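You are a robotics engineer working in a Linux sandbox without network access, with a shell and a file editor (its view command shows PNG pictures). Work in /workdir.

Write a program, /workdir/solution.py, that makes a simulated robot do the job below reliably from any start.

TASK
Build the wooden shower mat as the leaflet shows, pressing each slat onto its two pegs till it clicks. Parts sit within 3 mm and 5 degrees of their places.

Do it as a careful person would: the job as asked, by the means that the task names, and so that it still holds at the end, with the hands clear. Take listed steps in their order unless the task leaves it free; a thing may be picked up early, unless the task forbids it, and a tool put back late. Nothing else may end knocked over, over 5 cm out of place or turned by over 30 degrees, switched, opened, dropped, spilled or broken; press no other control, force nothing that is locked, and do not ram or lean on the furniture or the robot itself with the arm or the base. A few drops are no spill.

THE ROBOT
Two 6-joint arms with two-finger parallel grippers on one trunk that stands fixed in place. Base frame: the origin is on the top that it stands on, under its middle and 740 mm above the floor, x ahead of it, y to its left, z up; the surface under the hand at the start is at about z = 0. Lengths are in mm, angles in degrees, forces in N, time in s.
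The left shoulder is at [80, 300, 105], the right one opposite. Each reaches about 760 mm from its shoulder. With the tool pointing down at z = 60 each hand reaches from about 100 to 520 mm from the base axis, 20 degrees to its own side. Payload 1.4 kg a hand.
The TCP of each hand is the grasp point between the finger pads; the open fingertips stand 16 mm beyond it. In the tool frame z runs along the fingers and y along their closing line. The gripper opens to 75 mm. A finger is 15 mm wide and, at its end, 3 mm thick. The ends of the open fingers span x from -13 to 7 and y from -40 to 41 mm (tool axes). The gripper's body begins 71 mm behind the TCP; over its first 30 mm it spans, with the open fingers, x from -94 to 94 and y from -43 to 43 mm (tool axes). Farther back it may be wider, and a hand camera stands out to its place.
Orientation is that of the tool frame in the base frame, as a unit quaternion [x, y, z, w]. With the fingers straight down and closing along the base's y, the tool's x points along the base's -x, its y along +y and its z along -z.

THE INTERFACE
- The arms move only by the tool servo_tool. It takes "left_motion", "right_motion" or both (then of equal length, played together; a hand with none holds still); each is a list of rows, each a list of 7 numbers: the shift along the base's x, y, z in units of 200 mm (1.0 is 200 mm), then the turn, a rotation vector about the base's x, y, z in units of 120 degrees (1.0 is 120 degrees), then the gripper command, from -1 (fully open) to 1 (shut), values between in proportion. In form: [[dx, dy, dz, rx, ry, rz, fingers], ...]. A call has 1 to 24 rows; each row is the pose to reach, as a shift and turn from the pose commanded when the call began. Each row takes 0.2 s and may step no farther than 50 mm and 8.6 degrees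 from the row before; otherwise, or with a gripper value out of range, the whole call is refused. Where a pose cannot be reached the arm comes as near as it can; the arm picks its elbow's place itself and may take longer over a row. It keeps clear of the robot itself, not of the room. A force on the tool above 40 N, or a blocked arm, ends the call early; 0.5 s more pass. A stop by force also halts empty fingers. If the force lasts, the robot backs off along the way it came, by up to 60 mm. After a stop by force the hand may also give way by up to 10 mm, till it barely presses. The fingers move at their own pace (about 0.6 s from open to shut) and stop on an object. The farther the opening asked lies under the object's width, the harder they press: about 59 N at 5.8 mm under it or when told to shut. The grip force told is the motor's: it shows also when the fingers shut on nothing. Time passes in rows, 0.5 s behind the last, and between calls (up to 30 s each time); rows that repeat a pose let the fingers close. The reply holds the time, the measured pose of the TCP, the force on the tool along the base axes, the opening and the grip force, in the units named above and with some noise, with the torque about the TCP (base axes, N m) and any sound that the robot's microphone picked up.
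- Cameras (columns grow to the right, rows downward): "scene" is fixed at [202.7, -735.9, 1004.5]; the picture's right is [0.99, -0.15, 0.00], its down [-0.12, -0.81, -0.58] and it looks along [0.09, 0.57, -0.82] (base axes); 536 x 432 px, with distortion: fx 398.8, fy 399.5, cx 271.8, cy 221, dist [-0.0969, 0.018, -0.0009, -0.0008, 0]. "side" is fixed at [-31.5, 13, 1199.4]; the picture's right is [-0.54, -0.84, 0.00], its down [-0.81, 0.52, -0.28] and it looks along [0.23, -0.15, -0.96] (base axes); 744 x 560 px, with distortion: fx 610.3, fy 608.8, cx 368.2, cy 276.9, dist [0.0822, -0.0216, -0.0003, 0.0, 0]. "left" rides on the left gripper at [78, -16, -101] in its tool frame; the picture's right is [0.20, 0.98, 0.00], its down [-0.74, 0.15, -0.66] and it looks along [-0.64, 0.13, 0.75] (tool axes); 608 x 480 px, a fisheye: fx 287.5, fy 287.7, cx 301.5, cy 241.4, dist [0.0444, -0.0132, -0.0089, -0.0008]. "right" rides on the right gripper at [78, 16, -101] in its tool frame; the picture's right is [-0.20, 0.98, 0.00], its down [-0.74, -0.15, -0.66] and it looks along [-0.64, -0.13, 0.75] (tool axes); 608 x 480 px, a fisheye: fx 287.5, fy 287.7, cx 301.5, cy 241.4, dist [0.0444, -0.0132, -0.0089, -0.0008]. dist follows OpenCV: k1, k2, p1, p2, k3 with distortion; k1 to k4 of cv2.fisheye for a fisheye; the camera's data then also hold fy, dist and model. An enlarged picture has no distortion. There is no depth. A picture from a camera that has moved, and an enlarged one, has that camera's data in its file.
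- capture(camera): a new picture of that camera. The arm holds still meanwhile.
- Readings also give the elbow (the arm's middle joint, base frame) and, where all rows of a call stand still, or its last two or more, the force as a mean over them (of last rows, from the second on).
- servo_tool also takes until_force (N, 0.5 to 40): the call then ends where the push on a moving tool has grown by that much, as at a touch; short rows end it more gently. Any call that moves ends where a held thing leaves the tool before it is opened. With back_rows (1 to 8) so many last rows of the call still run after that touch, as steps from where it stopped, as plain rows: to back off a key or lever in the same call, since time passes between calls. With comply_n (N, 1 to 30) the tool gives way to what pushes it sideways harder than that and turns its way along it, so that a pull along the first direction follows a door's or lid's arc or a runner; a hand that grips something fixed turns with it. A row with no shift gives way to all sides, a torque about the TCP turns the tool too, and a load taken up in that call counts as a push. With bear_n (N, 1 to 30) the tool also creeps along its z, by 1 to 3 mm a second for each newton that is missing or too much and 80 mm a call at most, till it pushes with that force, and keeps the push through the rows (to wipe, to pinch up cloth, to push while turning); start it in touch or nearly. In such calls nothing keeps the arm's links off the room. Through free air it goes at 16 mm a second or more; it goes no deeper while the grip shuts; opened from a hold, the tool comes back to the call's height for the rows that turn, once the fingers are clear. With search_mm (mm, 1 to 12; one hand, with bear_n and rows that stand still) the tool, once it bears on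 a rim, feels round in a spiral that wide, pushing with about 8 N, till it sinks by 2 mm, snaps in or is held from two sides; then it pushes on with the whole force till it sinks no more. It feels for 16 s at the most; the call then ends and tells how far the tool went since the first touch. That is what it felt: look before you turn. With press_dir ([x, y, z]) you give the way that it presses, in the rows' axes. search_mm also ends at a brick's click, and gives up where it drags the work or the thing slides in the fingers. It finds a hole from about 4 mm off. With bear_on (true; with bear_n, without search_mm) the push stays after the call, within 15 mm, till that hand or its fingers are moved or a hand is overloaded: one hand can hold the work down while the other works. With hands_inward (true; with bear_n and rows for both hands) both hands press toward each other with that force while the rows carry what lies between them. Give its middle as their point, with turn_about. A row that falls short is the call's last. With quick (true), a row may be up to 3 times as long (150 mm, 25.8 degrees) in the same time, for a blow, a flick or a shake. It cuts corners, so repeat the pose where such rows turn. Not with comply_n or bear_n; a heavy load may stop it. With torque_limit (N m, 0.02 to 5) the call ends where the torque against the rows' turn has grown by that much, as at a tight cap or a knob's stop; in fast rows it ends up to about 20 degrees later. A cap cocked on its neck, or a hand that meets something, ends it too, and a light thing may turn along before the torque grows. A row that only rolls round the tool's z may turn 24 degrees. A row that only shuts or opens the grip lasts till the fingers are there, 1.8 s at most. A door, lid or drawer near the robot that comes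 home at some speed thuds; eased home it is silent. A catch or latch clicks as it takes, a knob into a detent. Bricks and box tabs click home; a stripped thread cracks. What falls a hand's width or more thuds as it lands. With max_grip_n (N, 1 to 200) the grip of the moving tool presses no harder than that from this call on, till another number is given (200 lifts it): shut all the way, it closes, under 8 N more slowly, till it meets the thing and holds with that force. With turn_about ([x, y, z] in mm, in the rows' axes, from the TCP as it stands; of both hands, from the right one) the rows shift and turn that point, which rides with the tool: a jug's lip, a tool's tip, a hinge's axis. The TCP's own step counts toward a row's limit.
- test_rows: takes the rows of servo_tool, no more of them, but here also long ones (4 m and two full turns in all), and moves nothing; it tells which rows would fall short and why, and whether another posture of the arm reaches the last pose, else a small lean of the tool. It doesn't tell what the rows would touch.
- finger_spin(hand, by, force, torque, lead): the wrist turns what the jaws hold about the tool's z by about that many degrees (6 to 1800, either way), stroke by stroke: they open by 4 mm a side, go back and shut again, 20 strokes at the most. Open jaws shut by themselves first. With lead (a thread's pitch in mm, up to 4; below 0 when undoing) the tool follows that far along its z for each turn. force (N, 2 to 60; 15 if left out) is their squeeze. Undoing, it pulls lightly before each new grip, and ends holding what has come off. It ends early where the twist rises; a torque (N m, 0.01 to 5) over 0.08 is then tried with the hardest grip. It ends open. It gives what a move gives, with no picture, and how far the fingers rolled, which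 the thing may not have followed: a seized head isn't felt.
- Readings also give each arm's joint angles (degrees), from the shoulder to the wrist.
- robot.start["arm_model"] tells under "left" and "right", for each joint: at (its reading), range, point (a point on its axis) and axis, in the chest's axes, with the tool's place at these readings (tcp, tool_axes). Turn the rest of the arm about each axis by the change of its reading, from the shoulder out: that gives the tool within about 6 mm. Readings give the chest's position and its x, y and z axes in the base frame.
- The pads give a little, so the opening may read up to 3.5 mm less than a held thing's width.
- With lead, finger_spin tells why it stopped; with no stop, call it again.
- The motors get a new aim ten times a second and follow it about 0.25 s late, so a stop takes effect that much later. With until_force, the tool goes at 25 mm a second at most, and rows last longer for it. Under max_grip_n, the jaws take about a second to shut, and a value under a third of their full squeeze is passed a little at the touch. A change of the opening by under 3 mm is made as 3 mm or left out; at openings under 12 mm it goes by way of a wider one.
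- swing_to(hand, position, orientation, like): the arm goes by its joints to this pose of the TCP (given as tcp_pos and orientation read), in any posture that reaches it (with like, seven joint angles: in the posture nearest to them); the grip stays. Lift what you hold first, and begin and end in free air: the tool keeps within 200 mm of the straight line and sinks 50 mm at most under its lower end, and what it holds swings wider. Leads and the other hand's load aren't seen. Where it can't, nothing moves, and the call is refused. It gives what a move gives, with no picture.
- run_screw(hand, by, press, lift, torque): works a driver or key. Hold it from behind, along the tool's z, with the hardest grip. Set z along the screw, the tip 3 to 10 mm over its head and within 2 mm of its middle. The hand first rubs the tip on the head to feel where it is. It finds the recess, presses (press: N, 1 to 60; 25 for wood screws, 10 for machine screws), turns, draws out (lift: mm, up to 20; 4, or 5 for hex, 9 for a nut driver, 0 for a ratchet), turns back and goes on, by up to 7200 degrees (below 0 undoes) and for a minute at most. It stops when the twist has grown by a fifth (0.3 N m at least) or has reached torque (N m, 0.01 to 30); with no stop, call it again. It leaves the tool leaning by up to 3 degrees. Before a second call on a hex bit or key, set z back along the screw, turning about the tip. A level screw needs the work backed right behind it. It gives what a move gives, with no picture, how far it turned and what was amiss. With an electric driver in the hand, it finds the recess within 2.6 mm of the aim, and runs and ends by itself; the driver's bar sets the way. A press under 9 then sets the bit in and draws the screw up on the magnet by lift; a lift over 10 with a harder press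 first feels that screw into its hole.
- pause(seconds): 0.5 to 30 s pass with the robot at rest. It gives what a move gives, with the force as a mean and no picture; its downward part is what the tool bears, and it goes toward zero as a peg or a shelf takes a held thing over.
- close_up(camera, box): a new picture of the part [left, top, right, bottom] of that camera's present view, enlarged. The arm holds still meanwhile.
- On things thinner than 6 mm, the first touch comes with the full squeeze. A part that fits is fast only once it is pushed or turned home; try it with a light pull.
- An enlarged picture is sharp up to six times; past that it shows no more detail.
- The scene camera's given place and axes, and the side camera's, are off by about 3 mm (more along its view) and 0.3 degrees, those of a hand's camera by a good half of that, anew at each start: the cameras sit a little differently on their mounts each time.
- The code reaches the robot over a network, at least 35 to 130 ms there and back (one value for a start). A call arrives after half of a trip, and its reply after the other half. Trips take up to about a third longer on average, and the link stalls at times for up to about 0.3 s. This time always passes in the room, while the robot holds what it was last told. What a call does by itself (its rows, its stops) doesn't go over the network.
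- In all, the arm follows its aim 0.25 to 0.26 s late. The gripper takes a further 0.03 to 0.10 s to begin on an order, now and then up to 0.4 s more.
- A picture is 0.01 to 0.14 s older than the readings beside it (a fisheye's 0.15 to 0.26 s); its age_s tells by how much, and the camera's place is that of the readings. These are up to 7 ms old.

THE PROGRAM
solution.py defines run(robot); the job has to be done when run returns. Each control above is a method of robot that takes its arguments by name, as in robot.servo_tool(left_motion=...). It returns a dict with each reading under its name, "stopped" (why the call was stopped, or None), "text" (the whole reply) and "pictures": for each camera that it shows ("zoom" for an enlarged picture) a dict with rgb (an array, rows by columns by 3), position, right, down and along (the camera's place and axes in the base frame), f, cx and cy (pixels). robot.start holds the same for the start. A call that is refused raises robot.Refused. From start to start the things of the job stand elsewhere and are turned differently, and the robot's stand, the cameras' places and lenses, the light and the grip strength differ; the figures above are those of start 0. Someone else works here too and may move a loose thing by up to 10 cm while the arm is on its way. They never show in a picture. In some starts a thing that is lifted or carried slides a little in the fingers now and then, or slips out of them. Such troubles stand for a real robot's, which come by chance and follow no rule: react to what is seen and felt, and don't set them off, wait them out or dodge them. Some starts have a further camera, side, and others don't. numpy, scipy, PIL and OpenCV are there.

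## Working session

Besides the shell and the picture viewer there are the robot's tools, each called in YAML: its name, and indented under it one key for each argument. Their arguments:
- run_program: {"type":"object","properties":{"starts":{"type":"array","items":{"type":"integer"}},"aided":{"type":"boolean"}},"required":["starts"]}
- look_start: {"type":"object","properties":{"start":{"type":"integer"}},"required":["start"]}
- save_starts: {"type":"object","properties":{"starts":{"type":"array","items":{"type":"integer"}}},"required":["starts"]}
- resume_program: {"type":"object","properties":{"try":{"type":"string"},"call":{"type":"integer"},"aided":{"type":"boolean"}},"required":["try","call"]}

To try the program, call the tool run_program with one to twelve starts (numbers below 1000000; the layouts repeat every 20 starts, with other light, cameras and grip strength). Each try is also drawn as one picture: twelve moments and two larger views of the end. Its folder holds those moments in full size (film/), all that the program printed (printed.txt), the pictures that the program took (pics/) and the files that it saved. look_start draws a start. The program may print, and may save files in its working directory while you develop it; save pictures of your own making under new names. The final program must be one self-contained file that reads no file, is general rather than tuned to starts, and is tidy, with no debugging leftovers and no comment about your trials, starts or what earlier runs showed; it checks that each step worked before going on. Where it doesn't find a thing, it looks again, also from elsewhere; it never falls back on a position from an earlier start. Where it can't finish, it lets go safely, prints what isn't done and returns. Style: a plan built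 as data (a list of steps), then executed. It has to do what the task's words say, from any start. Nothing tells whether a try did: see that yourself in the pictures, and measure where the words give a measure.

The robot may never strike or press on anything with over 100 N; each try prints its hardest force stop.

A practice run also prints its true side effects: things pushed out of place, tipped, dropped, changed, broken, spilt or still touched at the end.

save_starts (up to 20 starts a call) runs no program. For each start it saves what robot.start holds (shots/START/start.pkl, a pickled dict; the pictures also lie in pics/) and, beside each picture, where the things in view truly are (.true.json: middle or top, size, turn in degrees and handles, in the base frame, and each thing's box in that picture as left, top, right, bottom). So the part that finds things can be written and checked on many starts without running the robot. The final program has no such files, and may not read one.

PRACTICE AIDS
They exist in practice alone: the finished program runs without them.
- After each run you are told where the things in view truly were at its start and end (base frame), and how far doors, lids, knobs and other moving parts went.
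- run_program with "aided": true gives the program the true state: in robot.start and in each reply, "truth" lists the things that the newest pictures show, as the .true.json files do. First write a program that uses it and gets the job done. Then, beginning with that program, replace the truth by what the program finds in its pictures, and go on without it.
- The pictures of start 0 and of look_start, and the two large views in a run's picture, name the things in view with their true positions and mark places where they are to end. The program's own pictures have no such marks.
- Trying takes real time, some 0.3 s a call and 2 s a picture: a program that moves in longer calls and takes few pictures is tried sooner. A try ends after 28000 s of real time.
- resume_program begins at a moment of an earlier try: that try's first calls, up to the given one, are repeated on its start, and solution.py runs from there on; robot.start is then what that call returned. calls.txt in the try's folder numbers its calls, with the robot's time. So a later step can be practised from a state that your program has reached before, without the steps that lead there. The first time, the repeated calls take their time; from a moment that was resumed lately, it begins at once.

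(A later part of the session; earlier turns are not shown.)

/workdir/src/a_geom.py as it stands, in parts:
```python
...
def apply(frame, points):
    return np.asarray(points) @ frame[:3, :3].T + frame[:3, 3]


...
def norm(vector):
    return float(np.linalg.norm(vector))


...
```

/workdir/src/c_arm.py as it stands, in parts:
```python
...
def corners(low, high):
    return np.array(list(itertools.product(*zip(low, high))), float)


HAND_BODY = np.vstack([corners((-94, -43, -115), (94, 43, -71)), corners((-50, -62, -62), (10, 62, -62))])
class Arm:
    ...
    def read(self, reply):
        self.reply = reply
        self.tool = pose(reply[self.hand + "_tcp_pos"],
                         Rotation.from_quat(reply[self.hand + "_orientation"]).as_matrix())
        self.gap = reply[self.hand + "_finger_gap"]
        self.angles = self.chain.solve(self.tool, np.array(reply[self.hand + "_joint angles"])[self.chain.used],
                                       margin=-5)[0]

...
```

```bash
cd /workdir && cat src/c_arm.py src/d_bench.py src/e_plan.py
```

```text
# ---------------------------------------------------------------- an arm

PLAY = np.array([0.45, 1.35, 1.0, 0.9, 0.9, 0.85])           # degrees by which friction lets a joint trail
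STIFFNESS = np.array([1.4, 1.4, 1.4, 0.175, 0.175, 0.175])   # N m per degree of trailing
OPEN = 75.0
TRAVEL_HEIGHT = 62.0                                         # of the lowest point of hand and slat


def corners(low, high):
    return np.array(list(itertools.product(*zip(low, high))), float)


HAND_BODY = np.vstack([corners((-94, -43, -115), (94, 43, -71)), corners((-50, -62, -62), (10, 62, -62))])


class Arm:
    """One arm: what it was told, what it reads, and how far its readings are known to be off."""

    def __init__(self, robot, hand):
        self.robot, self.hand = robot, hand
        self.side = 1 if hand == "left" else -1
        self.chain = Chain(robot.start, hand)
        self.read(robot.start)
        self.command, self.opening = self.tool, OPEN
        self.error, self.lessons = np.zeros(6), []
        self.middle = []        # where held slats were seen along the tool's y: the fingers' true middle
        self.held = None        # the held slat's pose in the tool's frame

    def read(self, reply):
        self.reply = reply
        self.tool = pose(reply[self.hand + "_tcp_pos"],
                         Rotation.from_quat(reply[self.hand + "_orientation"]).as_matrix())
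        self.gap = reply[self.hand + "_finger_gap"]
        self.angles = self.chain.solve(self.tool, np.array(reply[self.hand + "_joint angles"])[self.chain.used],
                                       margin=-5)[0]

    def learn(self, true_tool):
        """Note how far the joints truly are from their readings in this posture."""
        self.error = self.chain.solve(true_tool, self.angles + self.error, margin=-20)[0] - self.angles
        self.lessons = [lesson for lesson in self.lessons if norm(lesson[0] - self.angles) > 15]
        self.lessons.append((self.angles, self.error))

    def expected_error(self, angles):
        if not self.lessons:
            return np.zeros(6)
        places, errors = (np.array(column) for column in zip(*self.lessons))
        weights = 1 / (0.5 + np.linalg.norm((places - angles) / (60, 15, 25, 25, 30, 90), axis=1)) ** 3
        return weights @ errors / weights.sum()

    def true_tool(self):
        return self.chain.forward(self.angles + self.error)

    def posture_for(self, target):
        """The readings at which the tool is expected to be at a distant target, and their miss."""
        angles = self.chain.facing(target)
        for _ in range(2):
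            angles, miss = self.chain.solve(target, angles, self.expected_error(angles), 2.0)
        return angles, miss

    def outline(self):
        """The outermost points of the hand and of what it holds, in the tool's frame."""
        points = [HAND_BODY, corners((-4, -self.opening / 2 - 3, 16), (4, self.opening / 2 + 3, 16))]
        if self.held is not None:
            points.append(apply(self.held, corners(-SLAT / 2, SLAT / 2)))
        return np.vstack(points)

    def boxes(self):
        """Boxes round the arm, for what it hides from a fixed camera."""
        tool, points, _ = self.chain.joints(self.angles + self.error)
        boxes = [box(tool @ pose((0, 0, -130)), (190, 100, 130), "other"),
                 box(tool @ pose((-15, 0, -25)), (60, 110, 80), "other")]
        for start, end in zip(np.vstack([points[0] * (1, 1, 0), points[1:5]]), points[1:]):
            lie = Rotation.align_vectors([end - start], [(1, 0, 0)])[0].as_matrix()
            boxes.append(box(pose((start + end) / 2, lie), (norm(end - start) + 60, 70, 70), "other"))
        return boxes

    def send(self, poses):
        """Play these poses as rows; False if the robot stopped on the way."""
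        for first in range(0, len(poses), 24):
            part = poses[first:first + 24]
            rows = [(difference(self.command, one) / (200, 200, 200, 120, 120, 120)).tolist()
                    + [1 - 2 * self.opening / OPEN] for one in part]
            self.read(self.robot.servo_tool(**{self.hand + "_motion": rows}))
            if self.reply["stopped"] or "out of reach" in self.reply["text"]:
                self.command = self.tool
                return False
            self.command = part[-1]
        return True

    def drive(self, legs):
        """Command the joints along legs of (angles, mm a row at most)."""
        poses, start = [], self.chain.solve(self.command, self.angles, margin=-5)[0]
        for end, pace in legs:
            end = np.clip(end, self.chain.limits[:, 0] + 0.3, self.chain.limits[:, 1] - 0.3)
            dense = [self.chain.forward(angles) for angles in np.linspace(start, end, 9)]
            steps = np.array([difference(a, b) for a, b in zip(dense, dense[1:])]) * 8
            count = int(max(np.linalg.norm(steps[:, :3], axis=1).max() / pace,
                            np.linalg.norm(steps[:, 3:], axis=1).max() / 6.5)) + 1
            poses += [self.chain.forward(angles) for angles in np.linspace(start, end, count + 1)[1:]]
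            start = end
        return self.send(poses)

    def follow(self, way, pace):
        """Lead the joints through these angles, commanding each ahead by what its friction takes."""
        angles, lead, legs = self.angles, np.zeros(6), []
        for goal in way:
            lead = np.where(np.abs(goal - angles) > 0.1, np.sign(goal - angles) * PLAY, lead)
            if not legs:
                legs.append((angles + 0.8 * lead, 40.0))
            legs.append((goal + lead, pace))
            angles = goal
        return self.drive(legs)

    def glide(self, target, pace=4.0):
        """A short straight move of the true tool."""
        return self.follow([self.chain.solve(target, self.angles, self.error, 1.0)[0]], pace)

    def travel(self, goal, overshoot):
        """Go to a posture at travel height, drawing back by what overshoot(points) asks on the way."""
        way, outline = [], self.outline()
        count = int(np.abs((goal - self.angles) / (4, 4, 5, 5, 5, 6)).max()) + 1
        for angles in np.linspace(self.angles, goal, count + 1):
            error = self.expected_error(angles) if way else self.error
            tool = self.chain.forward(angles + error)
            points = apply(tool, outline)
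            shift = np.array([-overshoot(points) if way else 0, 0, max(TRAVEL_HEIGHT - points[:, 2].min(), 0)])
            way.append(self.chain.solve(pose(shift) @ tool, angles, error, 2.0)[0])
        arrived = self.follow(way, 38.0)
        self.error = self.expected_error(self.angles)
        return arrived

    def bearing(self, angles, force):
        """The command that presses straight down with this force while the joints stay at these angles."""
        levers = np.degrees(self.chain.jacobian(angles + self.error)[1][2]) / 1000
        return angles - force * levers / STIFFNESS

    def grip(self, opening):
        self.opening = opening
        return self.send([self.command] * 4)

    def view(self):
        view = View(self.robot.capture(camera=self.hand)["pictures"][self.hand], self.tool, self.gap)
        view.correct(self.true_tool())
        return view


# ---------------------------------------------------------------- what lies where

KIT = grid_model() + stop_model() + board_model() + peg_model() + leaflet_model()


class Slat:
    """A loose slat as it was last seen; evidence tells how well."""

    def __init__(self, colour, frame, evidence):
        self.colour, self.pose, self.evidence = colour, frame, evidence

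    def boxes(self):
        return moved(self.pose, slat_model(self.colour))


class Bench:
    """The grid on its board, the slats that are home on it, and the loose ones."""

    def __init__(self):
        self.grid = None
        self.seated = []        # (pose in the grid's frame, colour)
        self.loose = []

    def kit(self):
        return KIT + [one for seat, colour in self.seated for one in moved(seat, slat_model(colour))]

    def loose_boxes(self, without=None):
        return [one for slat in self.loose if slat is not without for one in slat.boxes()]

    def find_grid(self, view, hidden):
        """The grid's level pose as a fixed camera sees it, or None."""
        for yaw in sorted(range(-44, 45, 4), key=abs):
            for guess in grid_shifts(view, self.kit(), flat_pose(350, 0, 0, yaw), hidden, 180, 2):
                fit = Fit([view], self.kit(), guess, (10, 10, 0.01, 0.01, 0.01, 3), hidden, reaches=(8, 4, 3))
                if fit.share > 0.55 and fit.count > 150:
                    return fit.pose
        return None

    def register(self, views, guess, hidden):
        """Put the pictures of one fixed camera where the grid shows that they were taken from."""
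        fit = Fit(views, self.kit(), guess, (10, 10, 10, 0.6, 0.6, 1), hidden, reaches=(6, 3))
        for view in views:
            view.camera = self.grid @ inverse(fit.pose) @ view.camera

    def examine(self, views, mark, others):
        """The slat that best explains the views near a place, or None."""
        best = None
        for _ in range(2):
            for rank, guess in enumerate(resting_poses(mark, [one for one in others if MATERIALS[one[2]] != "other"])):
                colour = slat_colour(views, guess, others)
                if colour is None:
                    continue
                fit = Fit(views, slat_model(colour), guess, (8, 8, 1.5, 1.5 + tilt_of(guess) / 4, 1.5, 6), others,
                          reaches=(10, 5, 3), spacing=2.0)
                evidence = fit.score * (0.9 if rank else 1)
                if (fit.share > 0.55 and evidence > (best.evidence if best else 30)
                        and slat_colour(views, fit.pose, others) == colour):
                    best = Slat(colour, fit.pose, evidence)
            if best is None or norm(difference(mark, best.pose)[[0, 1, 5]]) < 2:
                break
            mark = best.pose
        return best

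    def slats_in(self, views, centre, half_x, half_y, hidden):
        """The loose slats that some views show round a place."""
        plane = pose((*centre[:2], BOARD_TOP + 12), self.grid[:3, :3])
        fixed = moved(self.grid, self.kit()) + hidden
        marks = []
        for view in views:
            view.tint = tint_of(view, self.grid)
            marks += enumerate(slat_marks(view, plane, half_x, half_y, 9,
                                          hidden + moved(self.grid, self.kit()[len(KIT) - 1:])))
        found = []
        for _, mark in sorted(marks, key=lambda ranked: ranked[0]):
            if not any(overlapping(mark, other.pose) for other in found):
                slat = self.examine(views, mark, fixed + [one for other in found for one in other.boxes()])
                if slat and not any(overlapping(slat.pose, other.pose) for other in found):
                    found.append(slat)
        return found

    def overshoot(self, points):
        """How far points reach into the room of the leaflet."""
        x, y, z = apply(inverse(self.grid), points).T
        return max(np.minimum(x - BOARD_HALF[0] - 0.6 * z, 2 * (LEAFLET_HALF + 15 - np.abs(y))).max(), 0)


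# ---------------------------------------------------------------- choosing arm, slat and grasp

HALF_TURN = flat_pose(0, 0, 0, 180)
GRIPS = [(along, pitch) for along in (0, -13, 13, -26, 26) for pitch in (8, 0, 15, -8, 22, -15, 29)]
FINGER_SIDES = np.array([(x, thickness, z) for z, thickness, xs in (
    (16, 3.0, (-4, 4)), (11, 3.9, (-9, 0, 5)), (6, 4.7, (-14, -4, 6)), (-7, 7.0, (-28, -10, 8))) for x in xs])


def grasp_pose(along, pitch, roll=0.0, depth=10.0):
    """The tool in a slat's frame, its fingertips at this place along the slat and this deep under its top."""
    return (pose((along, 0, SLAT[2] / 2 - depth), turn((roll, 0, 0)) @ pointing_down(0, pitch))
            @ pose((0, 0, -16)))


def distance_to(boxes, points):
    """The least distance from any of the points to any of the boxes; below zero if one lies inside."""
    least = np.inf
    for frame, half, _ in boxes:
        beyond = np.abs((points - frame[:3, 3]) @ frame[:3, :3]) - half
        least = min(least, (np.linalg.norm(np.maximum(beyond, 0), axis=1) + np.minimum(beyond.max(1), 0)).min())
    return least


def near(boxes, frame, radius):
    return [one for one in boxes if distance_to([one], frame[None, :3, 3]) < radius]


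def strain(arm, tool, bench):
    """How awkward it is for an arm to work at this pose of the tool; infinite if it can't."""
    outward = (tool[:3, 3] - arm.chain.points[0]) * (1, 1, 0)
    if norm(outward) > 660:
        return np.inf
    body = apply(tool, HAND_BODY)
    from_base = np.linalg.norm(body[body[:, 2] < 190, :2] - arm.chain.points[0, :2], axis=1).min(initial=200)
    if from_base < 62 or body[:, 2].min() < 42:
        return np.inf
    angles, miss = arm.posture_for(pose(outward / norm(outward) * 5 + (0, 0, 14)) @ tool)
    if miss > 0.5:
        return np.inf
    room = np.abs(arm.chain.limits - angles[:, None]).min(1) / (5, 5, 14, 6, 5, 5)
    return 10 * np.exp(-room).sum() + 10 * np.exp((62 - from_base) / 10) + bench.overshoot(body) / 3


class Grasp:
    """A way for an arm to take a slat: tool is the hand's pose in the slat's frame."""

    def __init__(self, arm, slat, grip, tool, opening, cost):
        self.arm, self.slat, self.grip, self.tool, self.opening, self.cost = arm, slat, grip, tool, opening, cost


def grasps(arm, slat, bench):
    """The best grasp of a slat for each grip, where the arm reaches it and the fingers have room."""
    obstacles = near(moved(bench.grid, bench.kit()) + bench.loose_boxes(slat), slat.pose, 90)
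    best = {}
    for flip in (np.eye(4), HALF_TURN):
        lean = np.degrees(np.arcsin((slat.pose @ flip)[2, 1]))
        for grip in GRIPS:
            choices = []
            for roll, depth, opening in itertools.product((0, -10 * np.sign(lean)) if abs(lean) > 14 else (0,),
                                                          (10, 8), (58, 52, 47)):
                tool = flip @ grasp_pose(*grip, roll, depth)
                sides = FINGER_SIDES + (0, opening / 2, 0)
                room = distance_to(obstacles, apply(slat.pose @ tool, np.vstack([sides, sides * (1, -1, 1)])))
                slack = (opening - SLAT[1]) / 2 - abs(roll) / 8
                cost = 8 * np.exp(-min(room, 6) / 2) + 8 * np.exp(-slack / 2) + (10 - depth) / 2 + abs(roll) / 20
                choices.append((cost if room > -1 else np.inf, opening, tool))
            cost, opening, tool = min(choices, key=lambda choice: choice[0])
            if cost < np.inf:
                cost += strain(arm, slat.pose @ tool, bench) + (grip[0] / 20) ** 2 + ((grip[1] - 6) / 16) ** 2
            if cost < (best[grip].cost if grip in best else np.inf):
                best[grip] = Grasp(arm, slat, grip, tool, opening, cost)
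    return list(best.values())


def placing(arm, place, held, bench):
    """The strain of putting a held slat at a place, and that place, turned end for end if that is easier."""
    return min(((strain(arm, end @ inverse(held), bench), end) for end in (place, place @ HALF_TURN)),
               key=lambda choice: choice[0])
```

```bash
cd /workdir && cat old/exp3.py; echo ------; cat src/exp4.py src/exp_common.py; echo -----; cat dev.py summ.py t8.py t9.py t10.py
```

```text
STIFF=np.array([1.4,1.4,1.4,.175,.175,.175])
def grasp(a,p,d=10): return pose((a,0,8-d))@pose((0,0,0),turn((0,-p,0))@np.diag([-1,1,-1.]))@pose((0,0,-16))
def run(robot):
    now=robot.start; st=pickle.load(open('/workdir/shots/0/start.pkl','rb'))
    robot=Rec(robot); robot.start=st
    try: go(robot,now)
    finally: pickle.dump(robot.log,open('log.pkl','wb'))
def go(robot,now):
    A=Arm(robot,'left')
    for n,k,r in pickle.load(open('/workdir/runs/006_start0/log.pkl','rb'))[:37]:
        if n=='servo_tool': A.command=displaced(A.command,np.array(k['left_motion'][-1][:6])*(200,200,200,120,120,120))
    A.read(now); A.opening=0
    G=flat_pose(370,-45,0); model=grid_model()+stop_model()+board_model()+peg_model()
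    H=displaced(inverse(grasp(0,15)),np.array([-0.97,-3.27,-0.55,-0.13,-1.01,0.16]))
    seat=G@seat_pose(1,26)@flat_pose(0,0,0,180)
    A.learn(displaced(seat,np.array([-1.43,2.15,10.85,0.54,0.02,-0.05]))@inverse(H))
    def look(tag):
        nonlocal H
        v=A.view()
        f=Fit([v],model,G,[5,5,5,2,2,2],moved(v.tool@H,slat_model('cream')),reaches=(10,5,3),pivot=v.tool[:3,3])
        v.correct(G@inverse(f.pose)@v.tool); A.lessons=[]; A.learn(v.tool)
        h=Fit([v],slat_model('cream'),v.tool@H,[2,1,2,1,3,1],moved(G,model),reaches=(6,3)); H=inverse(v.tool)@h.pose
        print(tag,difference(seat,v.tool@H),'| err',A.lessons[0][1],'| cmd-q',A.commanded_angles()-A.angles,'| F',A.reply['left_ft_force'],round(f.share,2),round(h.share,2),A.reply['text'].split('chest axes')[1].split('\n',1)[1:] )
        return difference(seat,v.tool@H)
    def push(q,F):
        J=A.chain.forward(q)[1]
        return -F*J[2]*180/np.pi/1000/STIFF
    def glide(goal,F=0,pace=3,least=0.1):
        q=A.angles; ch=goal-q; s=np.where(np.abs(ch)>least,np.sign(ch),0)
        n=int(norm(difference(A.tool,A.chain.forward(goal)[0])[:3])/pace)+1
        way=[q+s*PLAY*0.8]+[q+ch*np.abs(s)*(i+1)/n+s*PLAY for i in range(n)]
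        if F: way+=[way[-1]+push(goal,F)]
        A.drive(way)
    def aim(dx,dy,dz): return A.angles_for(pose((dx,dy,dz))@seat@inverse(H))[0]
    look('start')
    for dx,dy in ((0,0),(2,0),(0,2),(-2,0),(0,-2),(3,0),(0,0)):
        print('== offset',dx,dy)
        for i in range(4):
            glide(aim(dx,dy,13)); e=look('hover')
            if norm(e[:2]-(dx,dy))<0.8 and abs(e[5])<0.4: break
        glide(aim(dx,dy,7)); look('down ')
        q=aim(dx,dy,7); A.drive([A.commanded_angles()+push(A.angles,4)]); e=look('4N   ')
        if (dx,dy)==(0,0) and robot.log and len(robot.log)>40: break
        A.drive([A.angles]); 
        glide(A.angles_for(raised(A.true_tool(),13-e[2]))[0]); look('up   ')
    for F in (8,12,16,20,24,28,32):
        q=A.angles_for(pose((0,0,0))@seat@inverse(H))[0]
        A.drive([q+push(q,F)],pace=6); look('F %d'%F)
    A.drive([A.angles],pace=15); look('unload')
    A.grip(46); A.view()
    glide(A.angles_for(raised(A.true_tool(),40))[0],pace=8); A.view()
------
def run(robot):
    robot=Rec(robot)
    try: go(robot)
    finally: pickle.dump(([('start',{},robot.start)]+robot.log),open('log.pkl','wb'))
def go(robot):
    arms=[Arm(robot,h) for h in ('left','right')]
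    none=lambda p:0
    def to(A,T):
        q,m=A.posture_for(T); ok=A.travel(q,none)
    def park(A): to(A,pose((110,A.side*520,140),pointing_down(A.side*75,0)))
    for A in arms: park(A)
    for cam in ('scene','side'):
        if cam not in robot.start['pictures']: continue
        v=View(robot.start['pictures'][cam])
        for lo,hi in (((150,-280,20),(560,280,20)),((130,50,20),(600,620,20)),((130,-620,20),(600,-50,20))):
            p=v.project(corners(lo,hi)); b=np.r_[p.min(0),p.max(0)].round(); b=np.clip(b,0,np.tile(v.rgb.shape[1::-1],2))
            r=robot.close_up(camera=cam,box=[int(x) for x in b]); z=r['pictures']['zoom']
    for A in arms:
        for T in (pose((230,A.side*430,130),pointing_down(A.side*15,0)),pose((240,A.side*230,130),pointing_down(-A.side*5,0)),pose((300,A.side*100,115),pointing_down(-A.side*35,5))):
            to(A,T); A.view()
        park(A)

import pickle
class Rec:
    def __init__(s,robot): s.robot=robot; s.log=[]; s.start=robot.start; s.Refused=robot.Refused
    def __getattr__(s,n):
        def f(**k):
            r=getattr(s.robot,n)(**k); s.log.append((n,k,r)); return r
        return f
np.set_printoptions(precision=2,suppress=True,linewidth=170)
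-----
import pickle,glob,sys,json,time
for f in sorted(glob.glob('/workdir/src/[a-z]_*.py')): exec(compile(open(f).read(),f,'exec'))
from mont import mont
np.set_printoptions(precision=2,suppress=True,linewidth=170)
def rd(r,hand): return pose(r[hand+'_tcp_pos'],Rotation.from_quat(r[hand+'_orientation']).as_matrix())
def draw(view,fit,k=0,z=2,gamma=0.7):
    im=(255*(view.rgb/255.)**gamma).astype(np.uint8)[:,:,::-1].copy()
    im[view.clear==0]=(im[view.clear==0]*0.7).astype(np.uint8)+np.uint8([50,0,0])
    im=cv2.resize(im,None,fx=z,fy=z,interpolation=cv2.INTER_CUBIC)
    for f in (fit if isinstance(fit,list) else [fit]):
        e=f.edges[k]; n0=sum(len(x.points) for x in f.edges[:k]); m=f.misses[n0:n0+len(e.points)]
        for p,a in zip(e.pixels,m):
            c=(0,255,0) if abs(a)<0.7 else (0,255,255) if abs(a)<1.5 else (0,0,255)
            cv2.circle(im,(int(round((p[0]+.5)*z-.5)),int(round((p[1]+.5)*z-.5))),1,c,-1)
    return im
def handviews(log,hand):
    last=None
    for i,(n,k,r) in enumerate(log):
        if hand+'_tcp_pos' in r: last=r
        if n in('capture','close_up') and k['camera']==hand and last is not None:
            yield i,last,View(list(r['pictures'].values())[0],rd(last,hand),last[hand+'_finger_gap'])
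import pickle,json,glob,numpy as np
def truth(i):
    d={}
    for f in glob.glob(f'shots/{i}/pics/*.true.json'):
        for t in json.load(open(f))['things']:
            d[(t['name'],tuple(t['centre']))]=t
    return list(d.values())
if __name__=='__main__':
  for i in range(20):
    s=pickle.load(open(f'shots/{i}/start.pkl','rb'))
    T=truth(i)
    print('==',i,s['left_tcp_pos'],s['right_tcp_pos'],s['chest position'],'n',len(T), {c:(p['rgb'].shape[:2],p['f'],list(p['position'])) for c,p in s['pictures'].items() if c in('scene','side')})
    print('   ',' | '.join(f"{t['name'][:6]} {t['centre'][0]:.0f},{t['centre'][1]:.0f},{t['centre'][2]:.0f} y{t['yaw']:.0f}"+(f" t{t['tilt']}" if t['tilt'] else '') for t in sorted(T,key=lambda t:t['name'])))
from t7 import *
def match(s,T,g):
    t=min(T,key=lambda t:norm(np.array(t['centre'][:2])-s.pose[:2,3])); d=s.pose[:3,3]-t['centre']
    return t,d,(yaw_of(s.pose)-t['yaw']+90)%180-90,tilt_of(s.pose)-t['tilt']
def outl(v,F):
    im=v.rgb[:,:,::-1].copy()
    for s in F: cv2.polylines(im,[v.project(apply(s.pose,[(x,y,8) for x,y in [(-70,-20),(-23,-20),(23,-20),(70,-20),(70,20),(23,20),(-23,20),(-70,20)]])).round().astype(np.int32)],True,(0,255,0),1)
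    return im
def report(tag,F,T,g,t0,miss=True):
    seen=set(); out=[]
    for s in F:
        t,d,dy,dt=match(s,T,g)
        if norm(d)<30: seen.add(tuple(t['centre']))
        if norm(d)>4 or abs(dy)>2 or abs(dt)>5 or s.colour not in t['name']: out.append(f"   off {s.colour} {t['name']} {t['centre']} t{t['tilt']} d{d.round(0)} yaw{dy:.0f} tilt{dt:.0f} ev{s.evidence:.0f}")
    print(tag,len(seen),'missing',[(t['name'][:3],*t['centre'][:2],t['tilt']) for t in T if tuple(t['centre']) not in seen] if miss else '','minev',round(min([s.evidence for s in F]+[999])),round(time.time()-t0,1))
    for o in out: print(o)
if __name__=='__main__':
  for i in [int(a) for a in sys.argv[1:]] or sorted(LOGS):
    log,arms,V=fixed(i); g=[t for t in truth(i) if 'grid' in t['name']][0]['centre']; T=[t for t in truth(i) if 'slat' in t['name']]
    hid=arms[0].boxes()+arms[1].boxes(); B=Bench(); B.grid=flat_pose(*g[:2],0); ims=[]
    for cam,vs in V.items():
        G=B.find_grid(vs[0],hid); B.register(vs,G,hid)
    for cams in (['scene'],['scene','side']):
        t0=time.time(); F=[]
        for k,side in ((1,1),(2,-1)): F+=B.slats_in([V[c][k] for c in cams],apply(B.grid,(0,side*330,0)),230,190,hid)
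        report(f'{i} {cams}',F,T,g,t0,len(cams)>1)
    ims=[cv2.resize(outl(V[c][k],F),(744,564)) for c in V for k in (1,2)]
    cv2.imwrite(f'v/s{i}.png',np.vstack([np.hstack(ims[:2]),np.hstack(ims[2:])]))
from t8 import *
for i in [int(a) for a in sys.argv[1:]] or sorted(LOGS):
    log,arms,V=fixed(i); g=[t for t in truth(i) if 'grid' in t['name']][0]['centre']; T=[t for t in truth(i) if 'slat' in t['name']]
    hid=arms[0].boxes()+arms[1].boxes(); B=Bench(); B.grid=flat_pose(*g[:2],0); ims=[]
    for cam,vs in V.items():
        G=B.find_grid(vs[0],hid); B.register(vs,G,hid)
    for k,side in ((1,1),(2,-1)): B.loose+=B.slats_in([V[c][k] for c in V],apply(B.grid,(0,side*330,0)),230,190,hid)
    for A in arms:
        H=list(handviews(log,A.hand))[::-1]; row=[]
        for n,(j,r,v) in enumerate(H):
            A.read(r); A.error=A.expected_error(A.angles); v.correct(A.true_tool()); t0=time.time()
            oth=B.loose_boxes()
            if n==0:
                best=None
                for k,G in enumerate(grid_shifts(v,B.kit(),B.grid,oth,50,4)):
                    f=Fit([v],B.kit(),G,(10,10,10,4,4,4),oth,reaches=(24,16,10,6,3),pivot=v.tool[:3,3])
                    if f.share>0.7: break
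            else:
                k=0; f=Fit([v],B.kit(),B.grid,(5,5,5,1.5,1.5,1.5),oth,reaches=(16,10,6,3),pivot=v.tool[:3,3])
            new=B.grid@inverse(f.pose)@v.tool; d=difference(v.tool,new); v.correct(new); A.learn(new)
            print(i,A.hand,n,k,f.count,round(f.share,2),d.round(1),'err',A.error.round(1),'spread',f.spread.round(1),round(time.time()-t0,1))
            row.append(draw(v,f,z=1))
        ims.append(np.hstack(row))
    cv2.imwrite(f'v/h{i}.png',np.vstack(ims))
from dev import *
from summ import truth
import types
def world(i):
    st=pickle.load(open(f'shots/{i}/start.pkl','rb')); rb=types.SimpleNamespace(start=st)
    arms=[Arm(rb,h) for h in('left','right')]; B=Bench(); T=truth(i)
    B.grid=flat_pose(*[t for t in T if 'grid' in t['name']][0]['centre'][:2],0)
    for t in T:
        if 'slat' in t['name']:
            P=resting_poses(flat_pose(*t['centre'],t['yaw']),moved(B.grid,board_model()))
            p=min(P,key=lambda p:abs(tilt_of(p)-t['tilt']))
            if abs(tilt_of(p)-t['tilt'])>4: print('  rest?',t['centre'],t['tilt'],[round(tilt_of(p)) for p in P])
            B.loose.append(Slat(t['name'].split()[0],p,100))
    return arms,B
if __name__=='__main__':
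  for i in [int(a) for a in sys.argv[1:]] or range(20):
    arms,B=world(i); out=[]; t0=time.time()
    for colour,across in (('cream',26),('orange',76),('brown',126)):
        S=[s for s in B.loose if s.colour==colour]; C=np.full((4,4),1e3); best={}
        for A in arms:
            P=[{g:placing(A,B.grid@seat_pose(q,across),inverse(grasp_pose(*g)),B)[0] for g in GRIPS} for q in range(4)]
            for k,s in enumerate(S):
                for g in grasps(A,s,B):
                    for q in range(4):
                        c=g.cost+P[q][g.grip]
                        if c<C[k,q]: C[k,q]=c; best[k,q]=g
        for k,q in sorted(zip(*linear_sum_assignment(C)),key=lambda x:x[1]):
            g=best.get((k,q)); out.append(f"{colour[0]}{q}:{g.arm.hand[0]}{g.grip[0]},{g.grip[1]},{g.opening}={C[k,q]:.0f}" if g else f"{colour[0]}{q}:NONE{S[k].pose[:2,3]}")
        B.loose=[s for s in B.loose if s.colour!=colour]
    print(i,' '.join(out),round(time.time()-t0),flush=True)
```

```bash
cd /workdir && cat old/exp2.py; ls runs runs/007_start0 runs/009_start0; cat runs/007_start0/printed.txt | head -80; tail -5 runs/009_start0/calls.txt
```

```text
def grasp(a,p,d=10): return pose((a,0,8-d))@pose((0,0,0),turn((0,-p,0))@np.diag([-1,1,-1.]))@pose((0,0,-16))
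def run(robot):
    T=robot.start['truth']; robot=Rec(robot)
    try: go(robot,T)
    finally: pickle.dump(robot.log,open('log.pkl','wb'))
def go(robot,T):
    A=Arm(robot,'left')
    g=[t for t in T if t['name']=='drainage grid'][0]; G=flat_pose(*g['centre'][:2],0)
    model=grid_model()+stop_model()+board_model()+peg_model()
    def locate(v,others=[]):
        for k,g in enumerate([G]*bool(A.lessons)+grid_shifts(v,model,G,others,30,3)):
            f=Fit([v],model,g,[10,10,10,4,4,4],others,reaches=(16,10,6,3),pivot=v.tool[:3,3])
            if f.share>0.7: break
        print('  locate',k,f.count,round(f.share,2),difference(v.tool,G@inverse(f.pose)@v.tool))
        if f.share>0.6: v.correct(G@inverse(f.pose)@v.tool); A.learn(v.tool)
    def to(T,n=2):
        q,m=A.angles_for(T); A.drive([q])
        for i in range(n): A.nudge(q); print('   nudge',A.angles-q)
    to(G@pose((0,120,110),tool_down(-30,10)),0); locate(A.view())
    t=T[0]; S=flat_pose(*t['centre'],t['yaw']); gr=grasp(0,15)
    for h in (45,18):
        to(raised(S@gr,h),1); v=A.view()
        S=slat_marks(v,raised(S,4),30,30,1)[0]; S=raised(S,-4)
        if abs((yaw_of(S)-t['yaw']+180)%360-180)>90: S=S@flat_pose(0,0,0,180)
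        f=Fit([v],slat_model('cream'),S,[8,8,4,2,2,6],moved(G,model)); S=f.pose
        print('slat',S[:3,3],turn_vector(S[:3,:3]),f.count,f.share,f.spread)
    A.grip(56)
    to(S@gr,2); v=A.view(); f=Fit([v],slat_model('cream'),S,[8,8,4,2,2,6],moved(G,model)); print('at grasp',difference(f.pose@gr,v.tool))
    A.grip(0); print(A.gap,A.reply['left_grasp_force'])
    H=inverse(gr)
    def held(v,H):
        f=Fit([v],slat_model('cream'),v.tool@H,[5,2,4,3,5,2],moved(G,model)); H=inverse(v.tool)@f.pose
        print('  held',difference(inverse(gr),H),f.count,round(f.share,2),f.spread); return H
    to(raised(S@gr,50),0); H=held(A.view(),H)
    to(pose((330,60,200),tool_down(-60,60)),0); to(pose((330,0,330),tool_down(-70,115)),0)
    v=View(robot.start['pictures']['scene']); u=v.project(A.true_tool()[:3,3]); robot.close_up(camera='scene',box=[u[0]-45,u[1]-36,u[0]+45,u[1]+36])
    to(pose((330,60,200),tool_down(-60,60)),0)
    seat=G@seat_pose(1,26)@flat_pose(0,0,0,180)
    for h,n in ((45,0),(20,2),(15,2),(13,2),(13,2)):
        to(raised(seat@inverse(H),h),n); v=A.view(); locate(v,moved(v.tool@H,slat_model('cream'))); H=held(v,H)
        print('hover',h,difference(seat,v.tool@H))
    for force in (4,12,25):
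        A.send([A.command]*10,bear_n=force,press_dir=[0,0,-1]); print(A.reply['text'].split('right_tcp')[0],A.reply['text'].split('chest axes')[1],A.reply['stopped'])
        v=A.view(); locate(v,moved(v.tool@H,slat_model('cream'))); H=held(v,H)
        print('pressed',force,difference(seat,v.tool@H))
    A.command=A.tool; A.grip(46); A.view(); to(raised(A.true_tool(),40),0); A.view()
runs:
002_start0
003_start0
004_start0
005_start0
006_start0
007_start0
008_start1
008_start2
009_start0
009_start10
009_start11
009_start12
009_start17
009_start18
009_start5
009_start6
009_start9
010_start0

runs/007_start0:
calls.txt
film
film.png
log.pkl
pics
printed.txt
solution.py

runs/009_start0:
calls.txt
film
film.png
log.pkl
pics
printed.txt
solution.py
start [-1.41  1.95 10.81  0.53  0.02 -0.05] | err [-1.41  2.16 -2.03  3.41  0.97 -0.31] | cmd-q [ 0.01 -1.43 -1.06 -1.13 -0.92  0.05] | F [-1.2, 2.0, -4.7] 0.88 0.9 []
== offset 0 0
hover [-0.98  1.44 11.51  0.31 -0.02 -0.08] | err [-1.25  2.11 -2.09  3.33  1.15 -0.28] | cmd-q [-0.45 -0.13 -1.36  0.84 -1.16 -0.06] | F [-3.2, 1.6, -3.6] 0.88 0.91 []
hover [-1.08  1.16 12.43  0.22  0.08 -0.11] | err [-1.49  1.88 -1.71  3.16  1.05 -0.31] | cmd-q [-0.16  1.23 -0.89  0.7  -1.04  0.07] | F [-7.8, 7.4, -3.7] 0.89 0.94 []
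hover [-0.67  0.79 13.47  0.24  0.15 -0.15] | err [-1.63  1.9  -2.01  3.35  0.94 -0.34] | cmd-q [-0.15  1.36 -1.21 -0.17 -0.14 -0.11] | F [-7.0, 6.9, -1.9] 0.88 0.9 []
hover [-1.71  1.75 11.34  0.6   0.4   0.09] | err [-1.65  2.07 -2.14  3.5   0.91 -0.42] | cmd-q [-0.04 -0.06  0.93 -1.24 -0.03  0.81] | F [2.3, -1.3, 1.5] 0.88 0.91 []
down  [-0.56  0.89  8.27  0.25 -0.01 -0.  ] | err [-1.64  2.07 -2.45  3.84  1.03 -0.23] | cmd-q [ 0.01  0.07  0.89 -1.04 -0.93 -0.63] | F [3.6, -2.2, 2.1] 0.88 0.94 []
4N    [-0.39  0.59  4.5   0.01 -0.22 -0.02] | err [-1.66  2.   -2.47  3.74  1.08 -0.24] | cmd-q [-0.01  1.09  0.74  0.48 -0.91 -0.62] | F [0.7, -1.4, 2.5] 0.89 0.95 []
up    [-0.42  0.51  9.88  0.35  0.01 -0.23] | err [-1.6   2.3  -2.16  3.1   0.87 -0.39] | cmd-q [ 0.03 -1.55 -0.8   0.55 -0.01 -0.02] | F [-0.6, 0.4, -4.1] 0.86 0.92 []
== offset 2 0
hover [-0.68  0.89 11.45  0.36  0.16 -0.2 ] | err [-1.33  2.27 -2.2   3.31  1.   -0.38] | cmd-q [-0.45 -0.05 -1.46  1.06 -1.01 -0.04] | F [-4.8, 2.5, -3.6] 0.86 0.95 []
hover [ 0.79  0.37 12.55  0.16  0.06 -0.15] | err [-1.22  2.19 -2.4   3.53  1.05 -0.39] | cmd-q [-0.45  1.32 -1.38  0.11 -1.02 -0.02] | F [-8.7, 6.9, -2.7] 0.87 0.93 []
hover [ 1.4   0.67 12.67  0.06  0.15 -0.06] | err [-1.33  2.26 -2.34  3.44  0.86 -0.41] | cmd-q [-0.53 -0.03 -1.01 -0.18  0.01  0.04] | F [-4.1, 3.0, -3.7] 0.86 0.91 []
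hover [ 1.46  0.59 12.79  0.08  0.17 -0.02] | err [-1.58  2.28 -2.36  3.43  0.84 -0.42] | cmd-q [-0.24  0.02 -1.07 -0.03 -0.03 -0.08] | F [-4.1, 2.5, -3.4] 0.87 0.89 []
down  [0.77 1.23 8.49 0.14 0.1  0.01] | err [-1.54  2.14 -2.46  3.65  0.92 -0.42] | cmd-q [ 0.02  1.54  0.79 -1.07  0.01  0.02] | F [0.0, -0.1, 5.9] 0.87 0.95 []
4N    [ 0.85  0.85  8.18  0.19 -0.    0.03] | err [-1.53  2.09 -2.45  3.54  0.95 -0.38] | cmd-q [-0.07  2.6   1.4  -0.36  0.01 -0.05] | F [0.3, -0.7, 9.8] 0.87 0.94 []
up    [ 0.47  1.22 11.26  0.3   0.25 -0.03] | err [-1.5   2.27 -2.17  3.29  0.86 -0.38] | cmd-q [ 0.11 -1.41 -1.04  0.86  0.02  0.12] | F [0.2, -0.7, -3.6] 0.87 0.95 []
== offset 0 2
hover [-0.41  1.9   9.1   0.34  0.28 -0.03] | err [-1.5   2.44 -2.44  3.55  0.86 -0.4 ] | cmd-q [-0.01 -1.78  0.68 -0.42  0.11 -0.03] | F [7.7, -8.2, 1.1] 0.87 0.96 []
down  [ 0.36  0.59  7.52 -0.17 -0.23 -0.02] | err [-1.51  2.25 -2.8   3.91  0.91 -0.4 ] | cmd-q [-0.06 -1.46  0.68 -0.43 -0.01 -0.1 ] | F [6.8, -7.2, 0.2] 0.86 0.93 []
4N    [-0.34  0.51  3.87 -0.31 -0.19  0.09] | err [-1.49  2.35 -2.84  3.94  0.89 -0.29] | cmd-q [-0.12 -0.5   0.98  0.71  0.03  0.03] | F [6.3, -7.1, 3.2] 0.83 0.97 []
up    [-0.35  0.57  6.53 -0.34 -0.1   0.14] | err [-1.59  2.4  -2.28  3.29  0.9  -0.3 ] | cmd-q [-0.07 -1.8  -1.24  1.24 -0.11  0.14] | F [2.9, -1.8, -4.9] 0.84 0.95 []
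== offset -2 0
hover [-1.47 -0.04  8.71  0.16 -0.18 -0.03] | err [-1.7   2.36 -2.23  3.25  0.78 -0.45] | cmd-q [ 0.33 -1.49 -1.8   1.95  0.67  0.7 ] | F [1.1, 1.0, -5.5] 0.83 0.9 []
down  [-1.04 -0.36  8.33  0.11 -0.29  0.06] | err [-1.65  2.3  -2.93  4.18  0.94 -0.34] | cmd-q [ 0.05 -0.06  0.76 -0.26 -1.    0.09] | F [6.3, -4.4, 2.4] 0.83 0.94 []
4N    [-0.43 -0.32  4.48  0.05 -0.71  0.07] | err [-1.72  2.27 -2.53  3.48  1.07 -0.37] | cmd-q [-0.05  0.94  0.96  0.96 -1.01  0.01] | F [1.5, 0.1, 2.1] 0.83 0.93 []
up    [-0.8   0.11  8.04  0.28 -0.53  0.02] | err [-1.53  2.37 -2.3   3.28  0.89 -0.3 ] | cmd-q [ 0.22 -1.6  -1.45  1.32  0.03  0.16] | F [0.0, 0.6, -4.9] 0.83 0.87 []
== offset 0 -2
hover [ 0.37 -0.62 12.15  0.17 -0.33 -0.  ] | err [-1.21  2.31 -2.55  3.28  1.15 -0.23] | cmd-q [-0.16  1.39 -1.72  1.39 -1.09  0.08] | F [-7.3, 5.4, -2.2] 0.83 0.92 []
hover [-0.76  0.66 11.64  0.56  0.24  0.11] | err [-1.43  2.14 -2.44  3.42  1.04 -0.3 ] | cmd-q [-0.09  1.23 -1.22  0.8  -1.15 -0.04] | F [-8.1, 7.3, -3.6] 0.83 0.92 []
hover [ 1.22 -1.25 13.9   0.17 -0.08  0.05] | err [-1.45  2.28 -2.38  3.55  1.01 -0.31] | cmd-q [-0.11  0.07 -0.47 -1.15 -1.26 -0.1 ] | F [-3.4, 3.4, -1.3] 0.83 0.92 []
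hover [ 0.48 -0.65 13.01  0.23  0.13  0.08] | err [-1.71  2.44 -2.68  3.54  1.01 -0.37] | cmd-q [ 0.38 -1.33  0.85 -1.17 -0.99 -0.08] | F [7.0, -5.2, 0.8] 0.83 0.94 []
down  [-1.21 -1.02  8.59  0.28  0.27 -0.03] | err [-1.71  2.16 -2.45  3.59  0.92 -0.31] | cmd-q [ 0.4   1.25  1.44 -1.59 -0.01  0.05] | F [0.1, 2.5, 5.0] 0.83 0.87 []
4N    [-0.34 -0.41  7.59  0.63 -0.09  0.05] | err [-1.72  1.92 -3.4   4.59  0.9  -0.31] | cmd-q [ 0.31  1.89  1.21  0.1  -0.47 -0.03] | F [0.6, -0.1, 8.0] 0.83 0.91 []
up    [-0.3   0.12  4.75  0.4  -0.12  0.03] | err [-1.42  2.39 -2.13  3.02  0.95 -0.27] | cmd-q [ 0.15 -1.49 -0.85  0.76  0.01 -0.  ] | F [-2.4, 0.9, -5.4] 0.83 0.88 []
== offset 3 0
hover [ 2.61 -0.18 13.37  0.29 -0.16  0.05] | err [-1.29  2.33 -2.46  3.24  1.03 -0.16] | cmd-q [-0.55 -0.04 -1.47  1.19 -1.28 -1.01] | F [-4.7, 2.7, -3.2] 0.83 0.91 []
down  [1.49 1.56 8.8  0.48 0.33 0.08] | err [-1.33  2.26 -2.71  3.73  1.15 -0.21] | cmd-q [-0.53  1.38  1.06 -1.28 -0.89 -1.02] | F [-0.8, -0.6, 3.7] 0.82 0.95 []
4N    [0.12 0.44 2.49 0.19 0.84 0.02] | err [-1.36  2.24 -2.65  3.61  1.04 -0.13] | cmd-q [-0.5   1.92  1.24 -0.09 -0.39 -0.83] | F [-0.1, -0.6, 6.1] 0.83 0.96 []
up    [ 0.1   0.48  6.13  0.13  0.9  -0.19] | err [-1.44  2.51 -2.53  3.41  0.94 -0.27] | cmd-q [-0.04 -1.55 -1.96  1.95 -0.01 -0.03] | F [0.9, -0.7, -5.6] 0.83 0.89 []
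== offset 0 0
hover [ 0.15  0.04 10.09  0.18  0.35 -0.04] | err [-1.67  2.63 -2.43  3.34  0.72 -0.44] | cmd-q [ 0.37 -1.71  0.17  1.03  0.95  0.87] | F [6.7, -5.4, -1.1] 0.83 0.93 []
down  [-0.33  0.84  8.02  0.01  0.32  0.14] | err [-1.69  2.38 -2.49  3.66  0.68 -0.32] | cmd-q [ 0.04 -1.64  1.27 -1.29  0.92  0.06] | F [8.3, -5.6, 1.7] 0.83 0.9 []
4N    [ 0.23  0.48  5.31 -0.11 -0.04  0.14] | err [-1.64  2.36 -2.58  3.51  0.77 -0.3 ] | cmd-q [ 0.02 -0.6   1.37 -0.    0.92  0.05] | F [4.8, -4.1, 1.8] 0.83 0.91 []
F 8 [-0.12  0.45  2.1   0.03 -0.21  0.06] | err [-1.7   2.19 -2.56  3.5   0.95 -0.32] | cmd-q [-0.06  2.32  1.45  0.86  0.14 -0.16] | F [-1.4, 0.2, 6.6] 0.83 0.99 []
F 12 [ 0.03  0.59  1.84  0.06 -0.3   0.05] | err [-1.6   2.16 -2.67  3.54  1.04 -0.3 ] | cmd-q [ 0.06  3.46  2.17  1.24 -0.07  0.09] | F [-1.0, -0.7, 9.0] 0.84 0.98 []
F 16 [ 0.04  0.58  1.6   0.17 -0.22  0.03] | err [-1.58  2.07 -2.76  3.52  1.09 -0.3 ] | cmd-q [-0.01  4.44  2.96  1.62 -0.01  0.04] | F [-3.0, 2.3, 13.5] 0.83 0.99 []
F 20 [-0.    0.57  1.39  0.18 -0.21 -0.01] | err [-1.58  1.97 -2.71  3.53  1.16 -0.31] | cmd-q [-0.13  5.56  3.63  2.15 -0.09 -0.07] | F [0.7, -0.9, 19.1] 0.83 0.96 []
F 24 [ 0.02 -0.03  0.79  0.2  -0.28 -0.04] | err [-1.63  1.88 -3.03  3.43  1.16 -0.28] | cmd-q [-0.09  6.38  4.22  2.48  0.08  0.15] | F [-0.5, 0.2, 22.1] 0.84 0.96 ['heard: snap']
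F 28 [-0.02 -0.02  0.84  0.23 -0.37 -0.07] | err [-1.52  1.35 -3.14  3.41  1.27 -0.26] | cmd-q [-0.14  6.98  5.23  2.54  0.   -0.13] | F [-1.0, -0.4, 25.5] 0.84 0.96 []
F 32 [-0.03 -0.03  0.8   0.24 -0.42 -0.07] | err [-1.56  1.15 -3.21  3.56  1.26 -0.24] | cmd-q [-0.24  8.48  5.73  2.64  0.02 -0.08] | F [0.4, 0.4, 30.6] 0.84 0.96 []
unload [ 1.49 -3.51  7.84 -3.19 -2.74  1.74] | err [-1.95 -1.41  1.51 -1.27  0.12  1.26] | cmd-q [-0.07  1.17  0.51  0.18 -0.21 -0.06] | F [1.2, -1.1, 3.1] 0.27 0.89 []
20 34.3 s capture
21 36.5 s servo_tool
22 36.6 s capture
23 42.1 s servo_tool
24 44.3 s servo_tool
```

View /workdir/start0/pics/000_side.png

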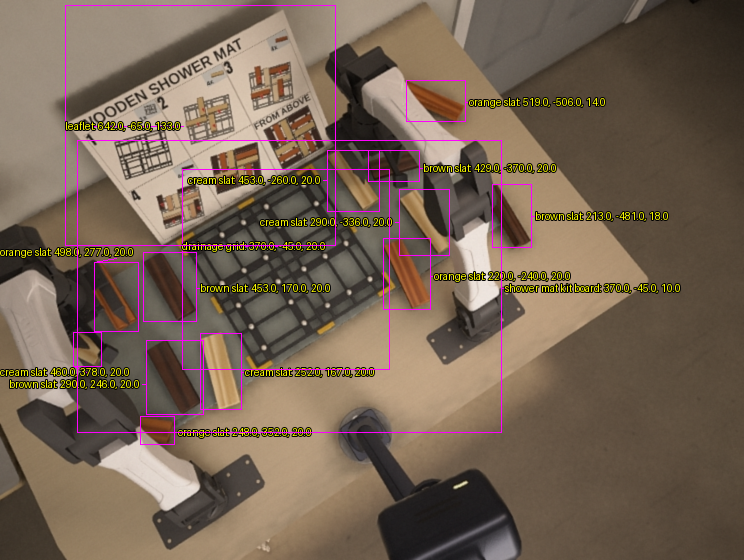

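```bash
cd /workdir && df -h /workdir | tail -1 && python - <<'E'
import re
def sub(f,a,b):
    s=open(f).read(); assert s.count(a)==1,(f,a,s.count(a)); open(f,'w').write(s.replace(a,b))
sub('src/e_plan.py','''    body = apply(tool, HAND_BODY)
    from_base = np.linalg.norm(body[body[:, 2] < 190, :2] - arm.chain.points[0, :2], axis=1).min(initial=200)
    if from_base < 62 or body[:, 2].min() < 42:
''','''    body = apply(tool, HAND_BODY)
    from_base = min(np.linalg.norm(body[:, :2] - arm.chain.points[0, :2], axis=1).min(), norm(outward) - 60)
    if from_base < 84 or body[:, 2].min() < 42:
''')
sub('src/e_plan.py','10 * np.exp((62 - from_base) / 10)','15 * np.exp((84 - from_base) / 10)')
sub('src/c_arm.py','''HAND_BODY = np.vstack([corners((-94, -43, -115), (94, 43, -71)), corners((-50, -62, -62), (10, 62, -62))])''',
'''HAND_BODY = np.vstack([list(itertools.product((-94, 0, 94), (-43, 0, 43), (-115, -71))),
                       corners((-50, -62, -62), (10, 62, -62))])''')
E
(python t10.py 0 1 2 3 4 5 6 7 8 9 > v/p1.txt &  python t10.py 10 11 12 13 14 15 16 17 18 19 > v/p2.txt; wait); cat v/p1.txt v/p2.txt
```

```text
/dev/vda        252G  2.1G   80G   3% /
0 c0:r0,15,58=2 c1:l0,0,58=2 c2:l0,15,58=1 c3:r0,0,58=1 o0:l0,15,58=2 o1:l13,0,58=4 o2:r-26,22,58=8 o3:r26,-15,58=6 b0:l0,15,58=1 b1:l0,0,58=1 b2:r0,8,58=1 b3:r0,15,52=4 11
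1 c0:l-13,15,58=3 c1:l0,0,58=1 c2:r26,-8,58=7 c3:r-13,8,58=2 o0:l0,15,58=1 o1:l0,0,58=2 o2:r13,0,58=2 o3:r0,15,58=2 b0:l0,8,58=1 b1:l0,0,58=1 b2:r13,0,58=2 b3:r0,22,58=3 11
2 c0:l0,22,58=2 c1:l0,0,58=1 c2:r0,8,58=1 c3:r0,8,58=1 o0:l0,15,58=1 o1:l0,8,58=1 o2:r0,0,58=1 o3:r-13,22,58=3 b0:l0,8,58=1 b1:l26,-15,58=11 b2:r13,0,58=2 b3:r0,22,58=3 10
3 c0:l0,15,58=2 c1:l0,0,58=1 c2:r0,0,58=1 c3:r0,8,58=1 o0:l0,15,58=1 o1:l0,8,58=1 o2:r0,0,58=2 o3:r0,15,58=2 b0:l0,8,58=1 b1:l13,-8,58=4 b2:r0,8,58=1 b3:r13,-15,58=6 10
4 c0:l0,15,58=2 c1:l0,0,58=1 c2:r26,0,58=4 c3:r0,8,58=1 o0:l0,15,58=1 o1:l13,-8,58=4 o2:r0,0,58=1 o3:r0,15,58=2 b0:l0,8,58=1 b1:l0,8,58=1 b2:r0,8,58=1 b3:r0,22,58=3 10
5 c0:l0,15,58=2 c1:l0,0,58=2 c2:r13,-8,58=3 c3:r0,8,58=1 o0:l0,8,58=1 o1:l13,0,58=2 o2:r13,-8,58=3 o3:r0,8,58=1 b0:l0,8,58=1 b1:l26,0,58=4 b2:r0,0,58=1 b3:r0,15,58=2 9
6 c0:l0,15,58=2 c1:l0,0,58=2 c2:r13,-8,58=3 c3:r0,8,58=1 o0:l0,8,58=1 o1:l0,8,58=1 o2:r13,-8,52=4 o3:r0,8,58=1 b0:l0,8,58=1 b1:l26,0,58=4 b2:r0,0,58=1 b3:r0,8,58=1 9
7 c0:l0,22,58=3 c1:l0,8,58=1 c2:r0,8,58=1 c3:r0,8,58=1 o0:l0,15,58=1 o1:l0,0,58=1 o2:r0,8,58=1 o3:r0,15,58=1 b0:l0,15,58=1 b1:l0,0,58=1 b2:r0,0,58=1 b3:r0,15,58=2 10
8 c0:l0,15,58=2 c1:l0,0,58=1 c2:r0,8,52=2 c3:r0,8,58=1 o0:l0,15,58=1 o1:l13,0,58=3 o2:r13,0,58=3 o3:r0,15,58=1 b0:l0,8,58=1 b1:l26,-8,58=6 b2:r13,0,58=2 b3:r0,22,58=3 11
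9 c0:l0,15,58=2 c1:l0,15,58=1 c2:r0,0,58=1 c3:r0,8,58=1 o0:l0,15,58=1 o1:l0,8,58=1 o2:r0,8,58=2 o3:r0,15,58=2 b0:l0,8,58=1 b1:r0,15,58=2 b2:r0,8,58=1 b3:NONE[195. 251.] 10
10 c0:r0,15,58=2 c1:l0,15,58=1 c2:r13,0,58=2 c3:r0,8,58=1 o0:l0,22,58=2 o1:l0,8,58=1 o2:r13,0,58=2 o3:r0,15,58=2 b0:l0,15,58=2 b1:l0,8,58=1 b2:r0,8,58=1 b3:r0,15,58=2 11
11 c0:l0,15,58=2 c1:l0,8,58=1 c2:r0,15,58=2 c3:r0,15,58=2 o0:l0,15,58=3 o1:l0,8,58=1 o2:r0,8,58=1 o3:r0,22,58=2 b0:l0,8,58=1 b1:r0,22,58=2 b2:r0,0,58=2 b3:l0,29,58=4 11
12 c0:l0,8,58=1 c1:l13,-8,58=3 c2:r13,-8,58=4 c3:r0,8,58=1 o0:l0,8,58=1 o1:l0,0,58=1 o2:r13,0,58=3 o3:r0,8,58=1 b0:l0,8,58=2 b1:l0,8,58=1 b2:r0,0,58=1 b3:r0,15,58=2 9
13 c0:l0,15,58=2 c1:l0,0,58=1 c2:r0,15,58=2 c3:l0,29,58=4 o0:l0,8,58=1 o1:l0,0,58=1 o2:r0,8,58=1 o3:r0,22,58=3 b0:l0,8,58=1 b1:l13,-8,58=4 b2:r0,8,58=1 b3:r-13,29,58=6 10
14 c0:l0,15,58=1 c1:l0,0,58=1 c2:r0,0,58=1 c3:r0,8,58=1 o0:l0,15,58=1 o1:l0,8,58=1 o2:r13,-8,58=4 o3:r0,15,52=2 b0:l0,8,58=1 b1:l26,-8,58=5 b2:r0,8,58=1 b3:r13,-15,58=6 10
15 c0:l0,8,58=2 c1:l0,-15,58=9 c2:r13,8,58=4 c3:r0,15,58=2 o0:l0,15,58=1 o1:l0,8,58=1 o2:r0,8,58=1 o3:l0,22,58=2 b0:l0,8,58=1 b1:r0,22,58=2 b2:r0,8,58=1 b3:l0,29,58=4 10
16 c0:l0,15,58=2 c1:l13,0,58=2 c2:r26,0,58=5 c3:r0,8,58=1 o0:l0,15,58=1 o1:l13,-8,58=4 o2:r0,0,58=1 o3:r0,15,58=2 b0:l0,8,58=1 b1:l0,0,58=1 b2:r0,8,58=1 b3:r0,22,58=3 10
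17 c0:l0,15,58=2 c1:l0,0,58=1 c2:r0,0,58=1 c3:r0,8,58=1 o0:l0,15,58=1 o1:l0,8,58=2 o2:r0,0,58=1 o3:r0,15,58=2 b0:l0,8,58=1 b1:l0,0,58=1 b2:r0,8,58=1 b3:r0,22,58=3 10
18 c0:l0,15,58=2 c1:l0,0,58=1 c2:r0,0,58=1 c3:r0,8,58=1 o0:l0,15,58=1 o1:r0,15,58=1 o2:l26,-15,58=8 o3:r0,15,58=2 b0:l0,8,58=1 b1:l0,0,58=1 b2:r0,8,58=2 b3:r13,-15,58=6 10
19 c0:l0,15,58=3 c1:l0,0,58=1 c2:r0,0,58=1 c3:r0,8,58=1 o0:l0,15,58=1 o1:l13,-8,58=4 o2:r26,0,58=4 o3:r0,15,58=2 b0:l0,8,58=1 b1:l0,0,58=1 b2:r0,8,58=1 b3:r0,22,58=3 10
```

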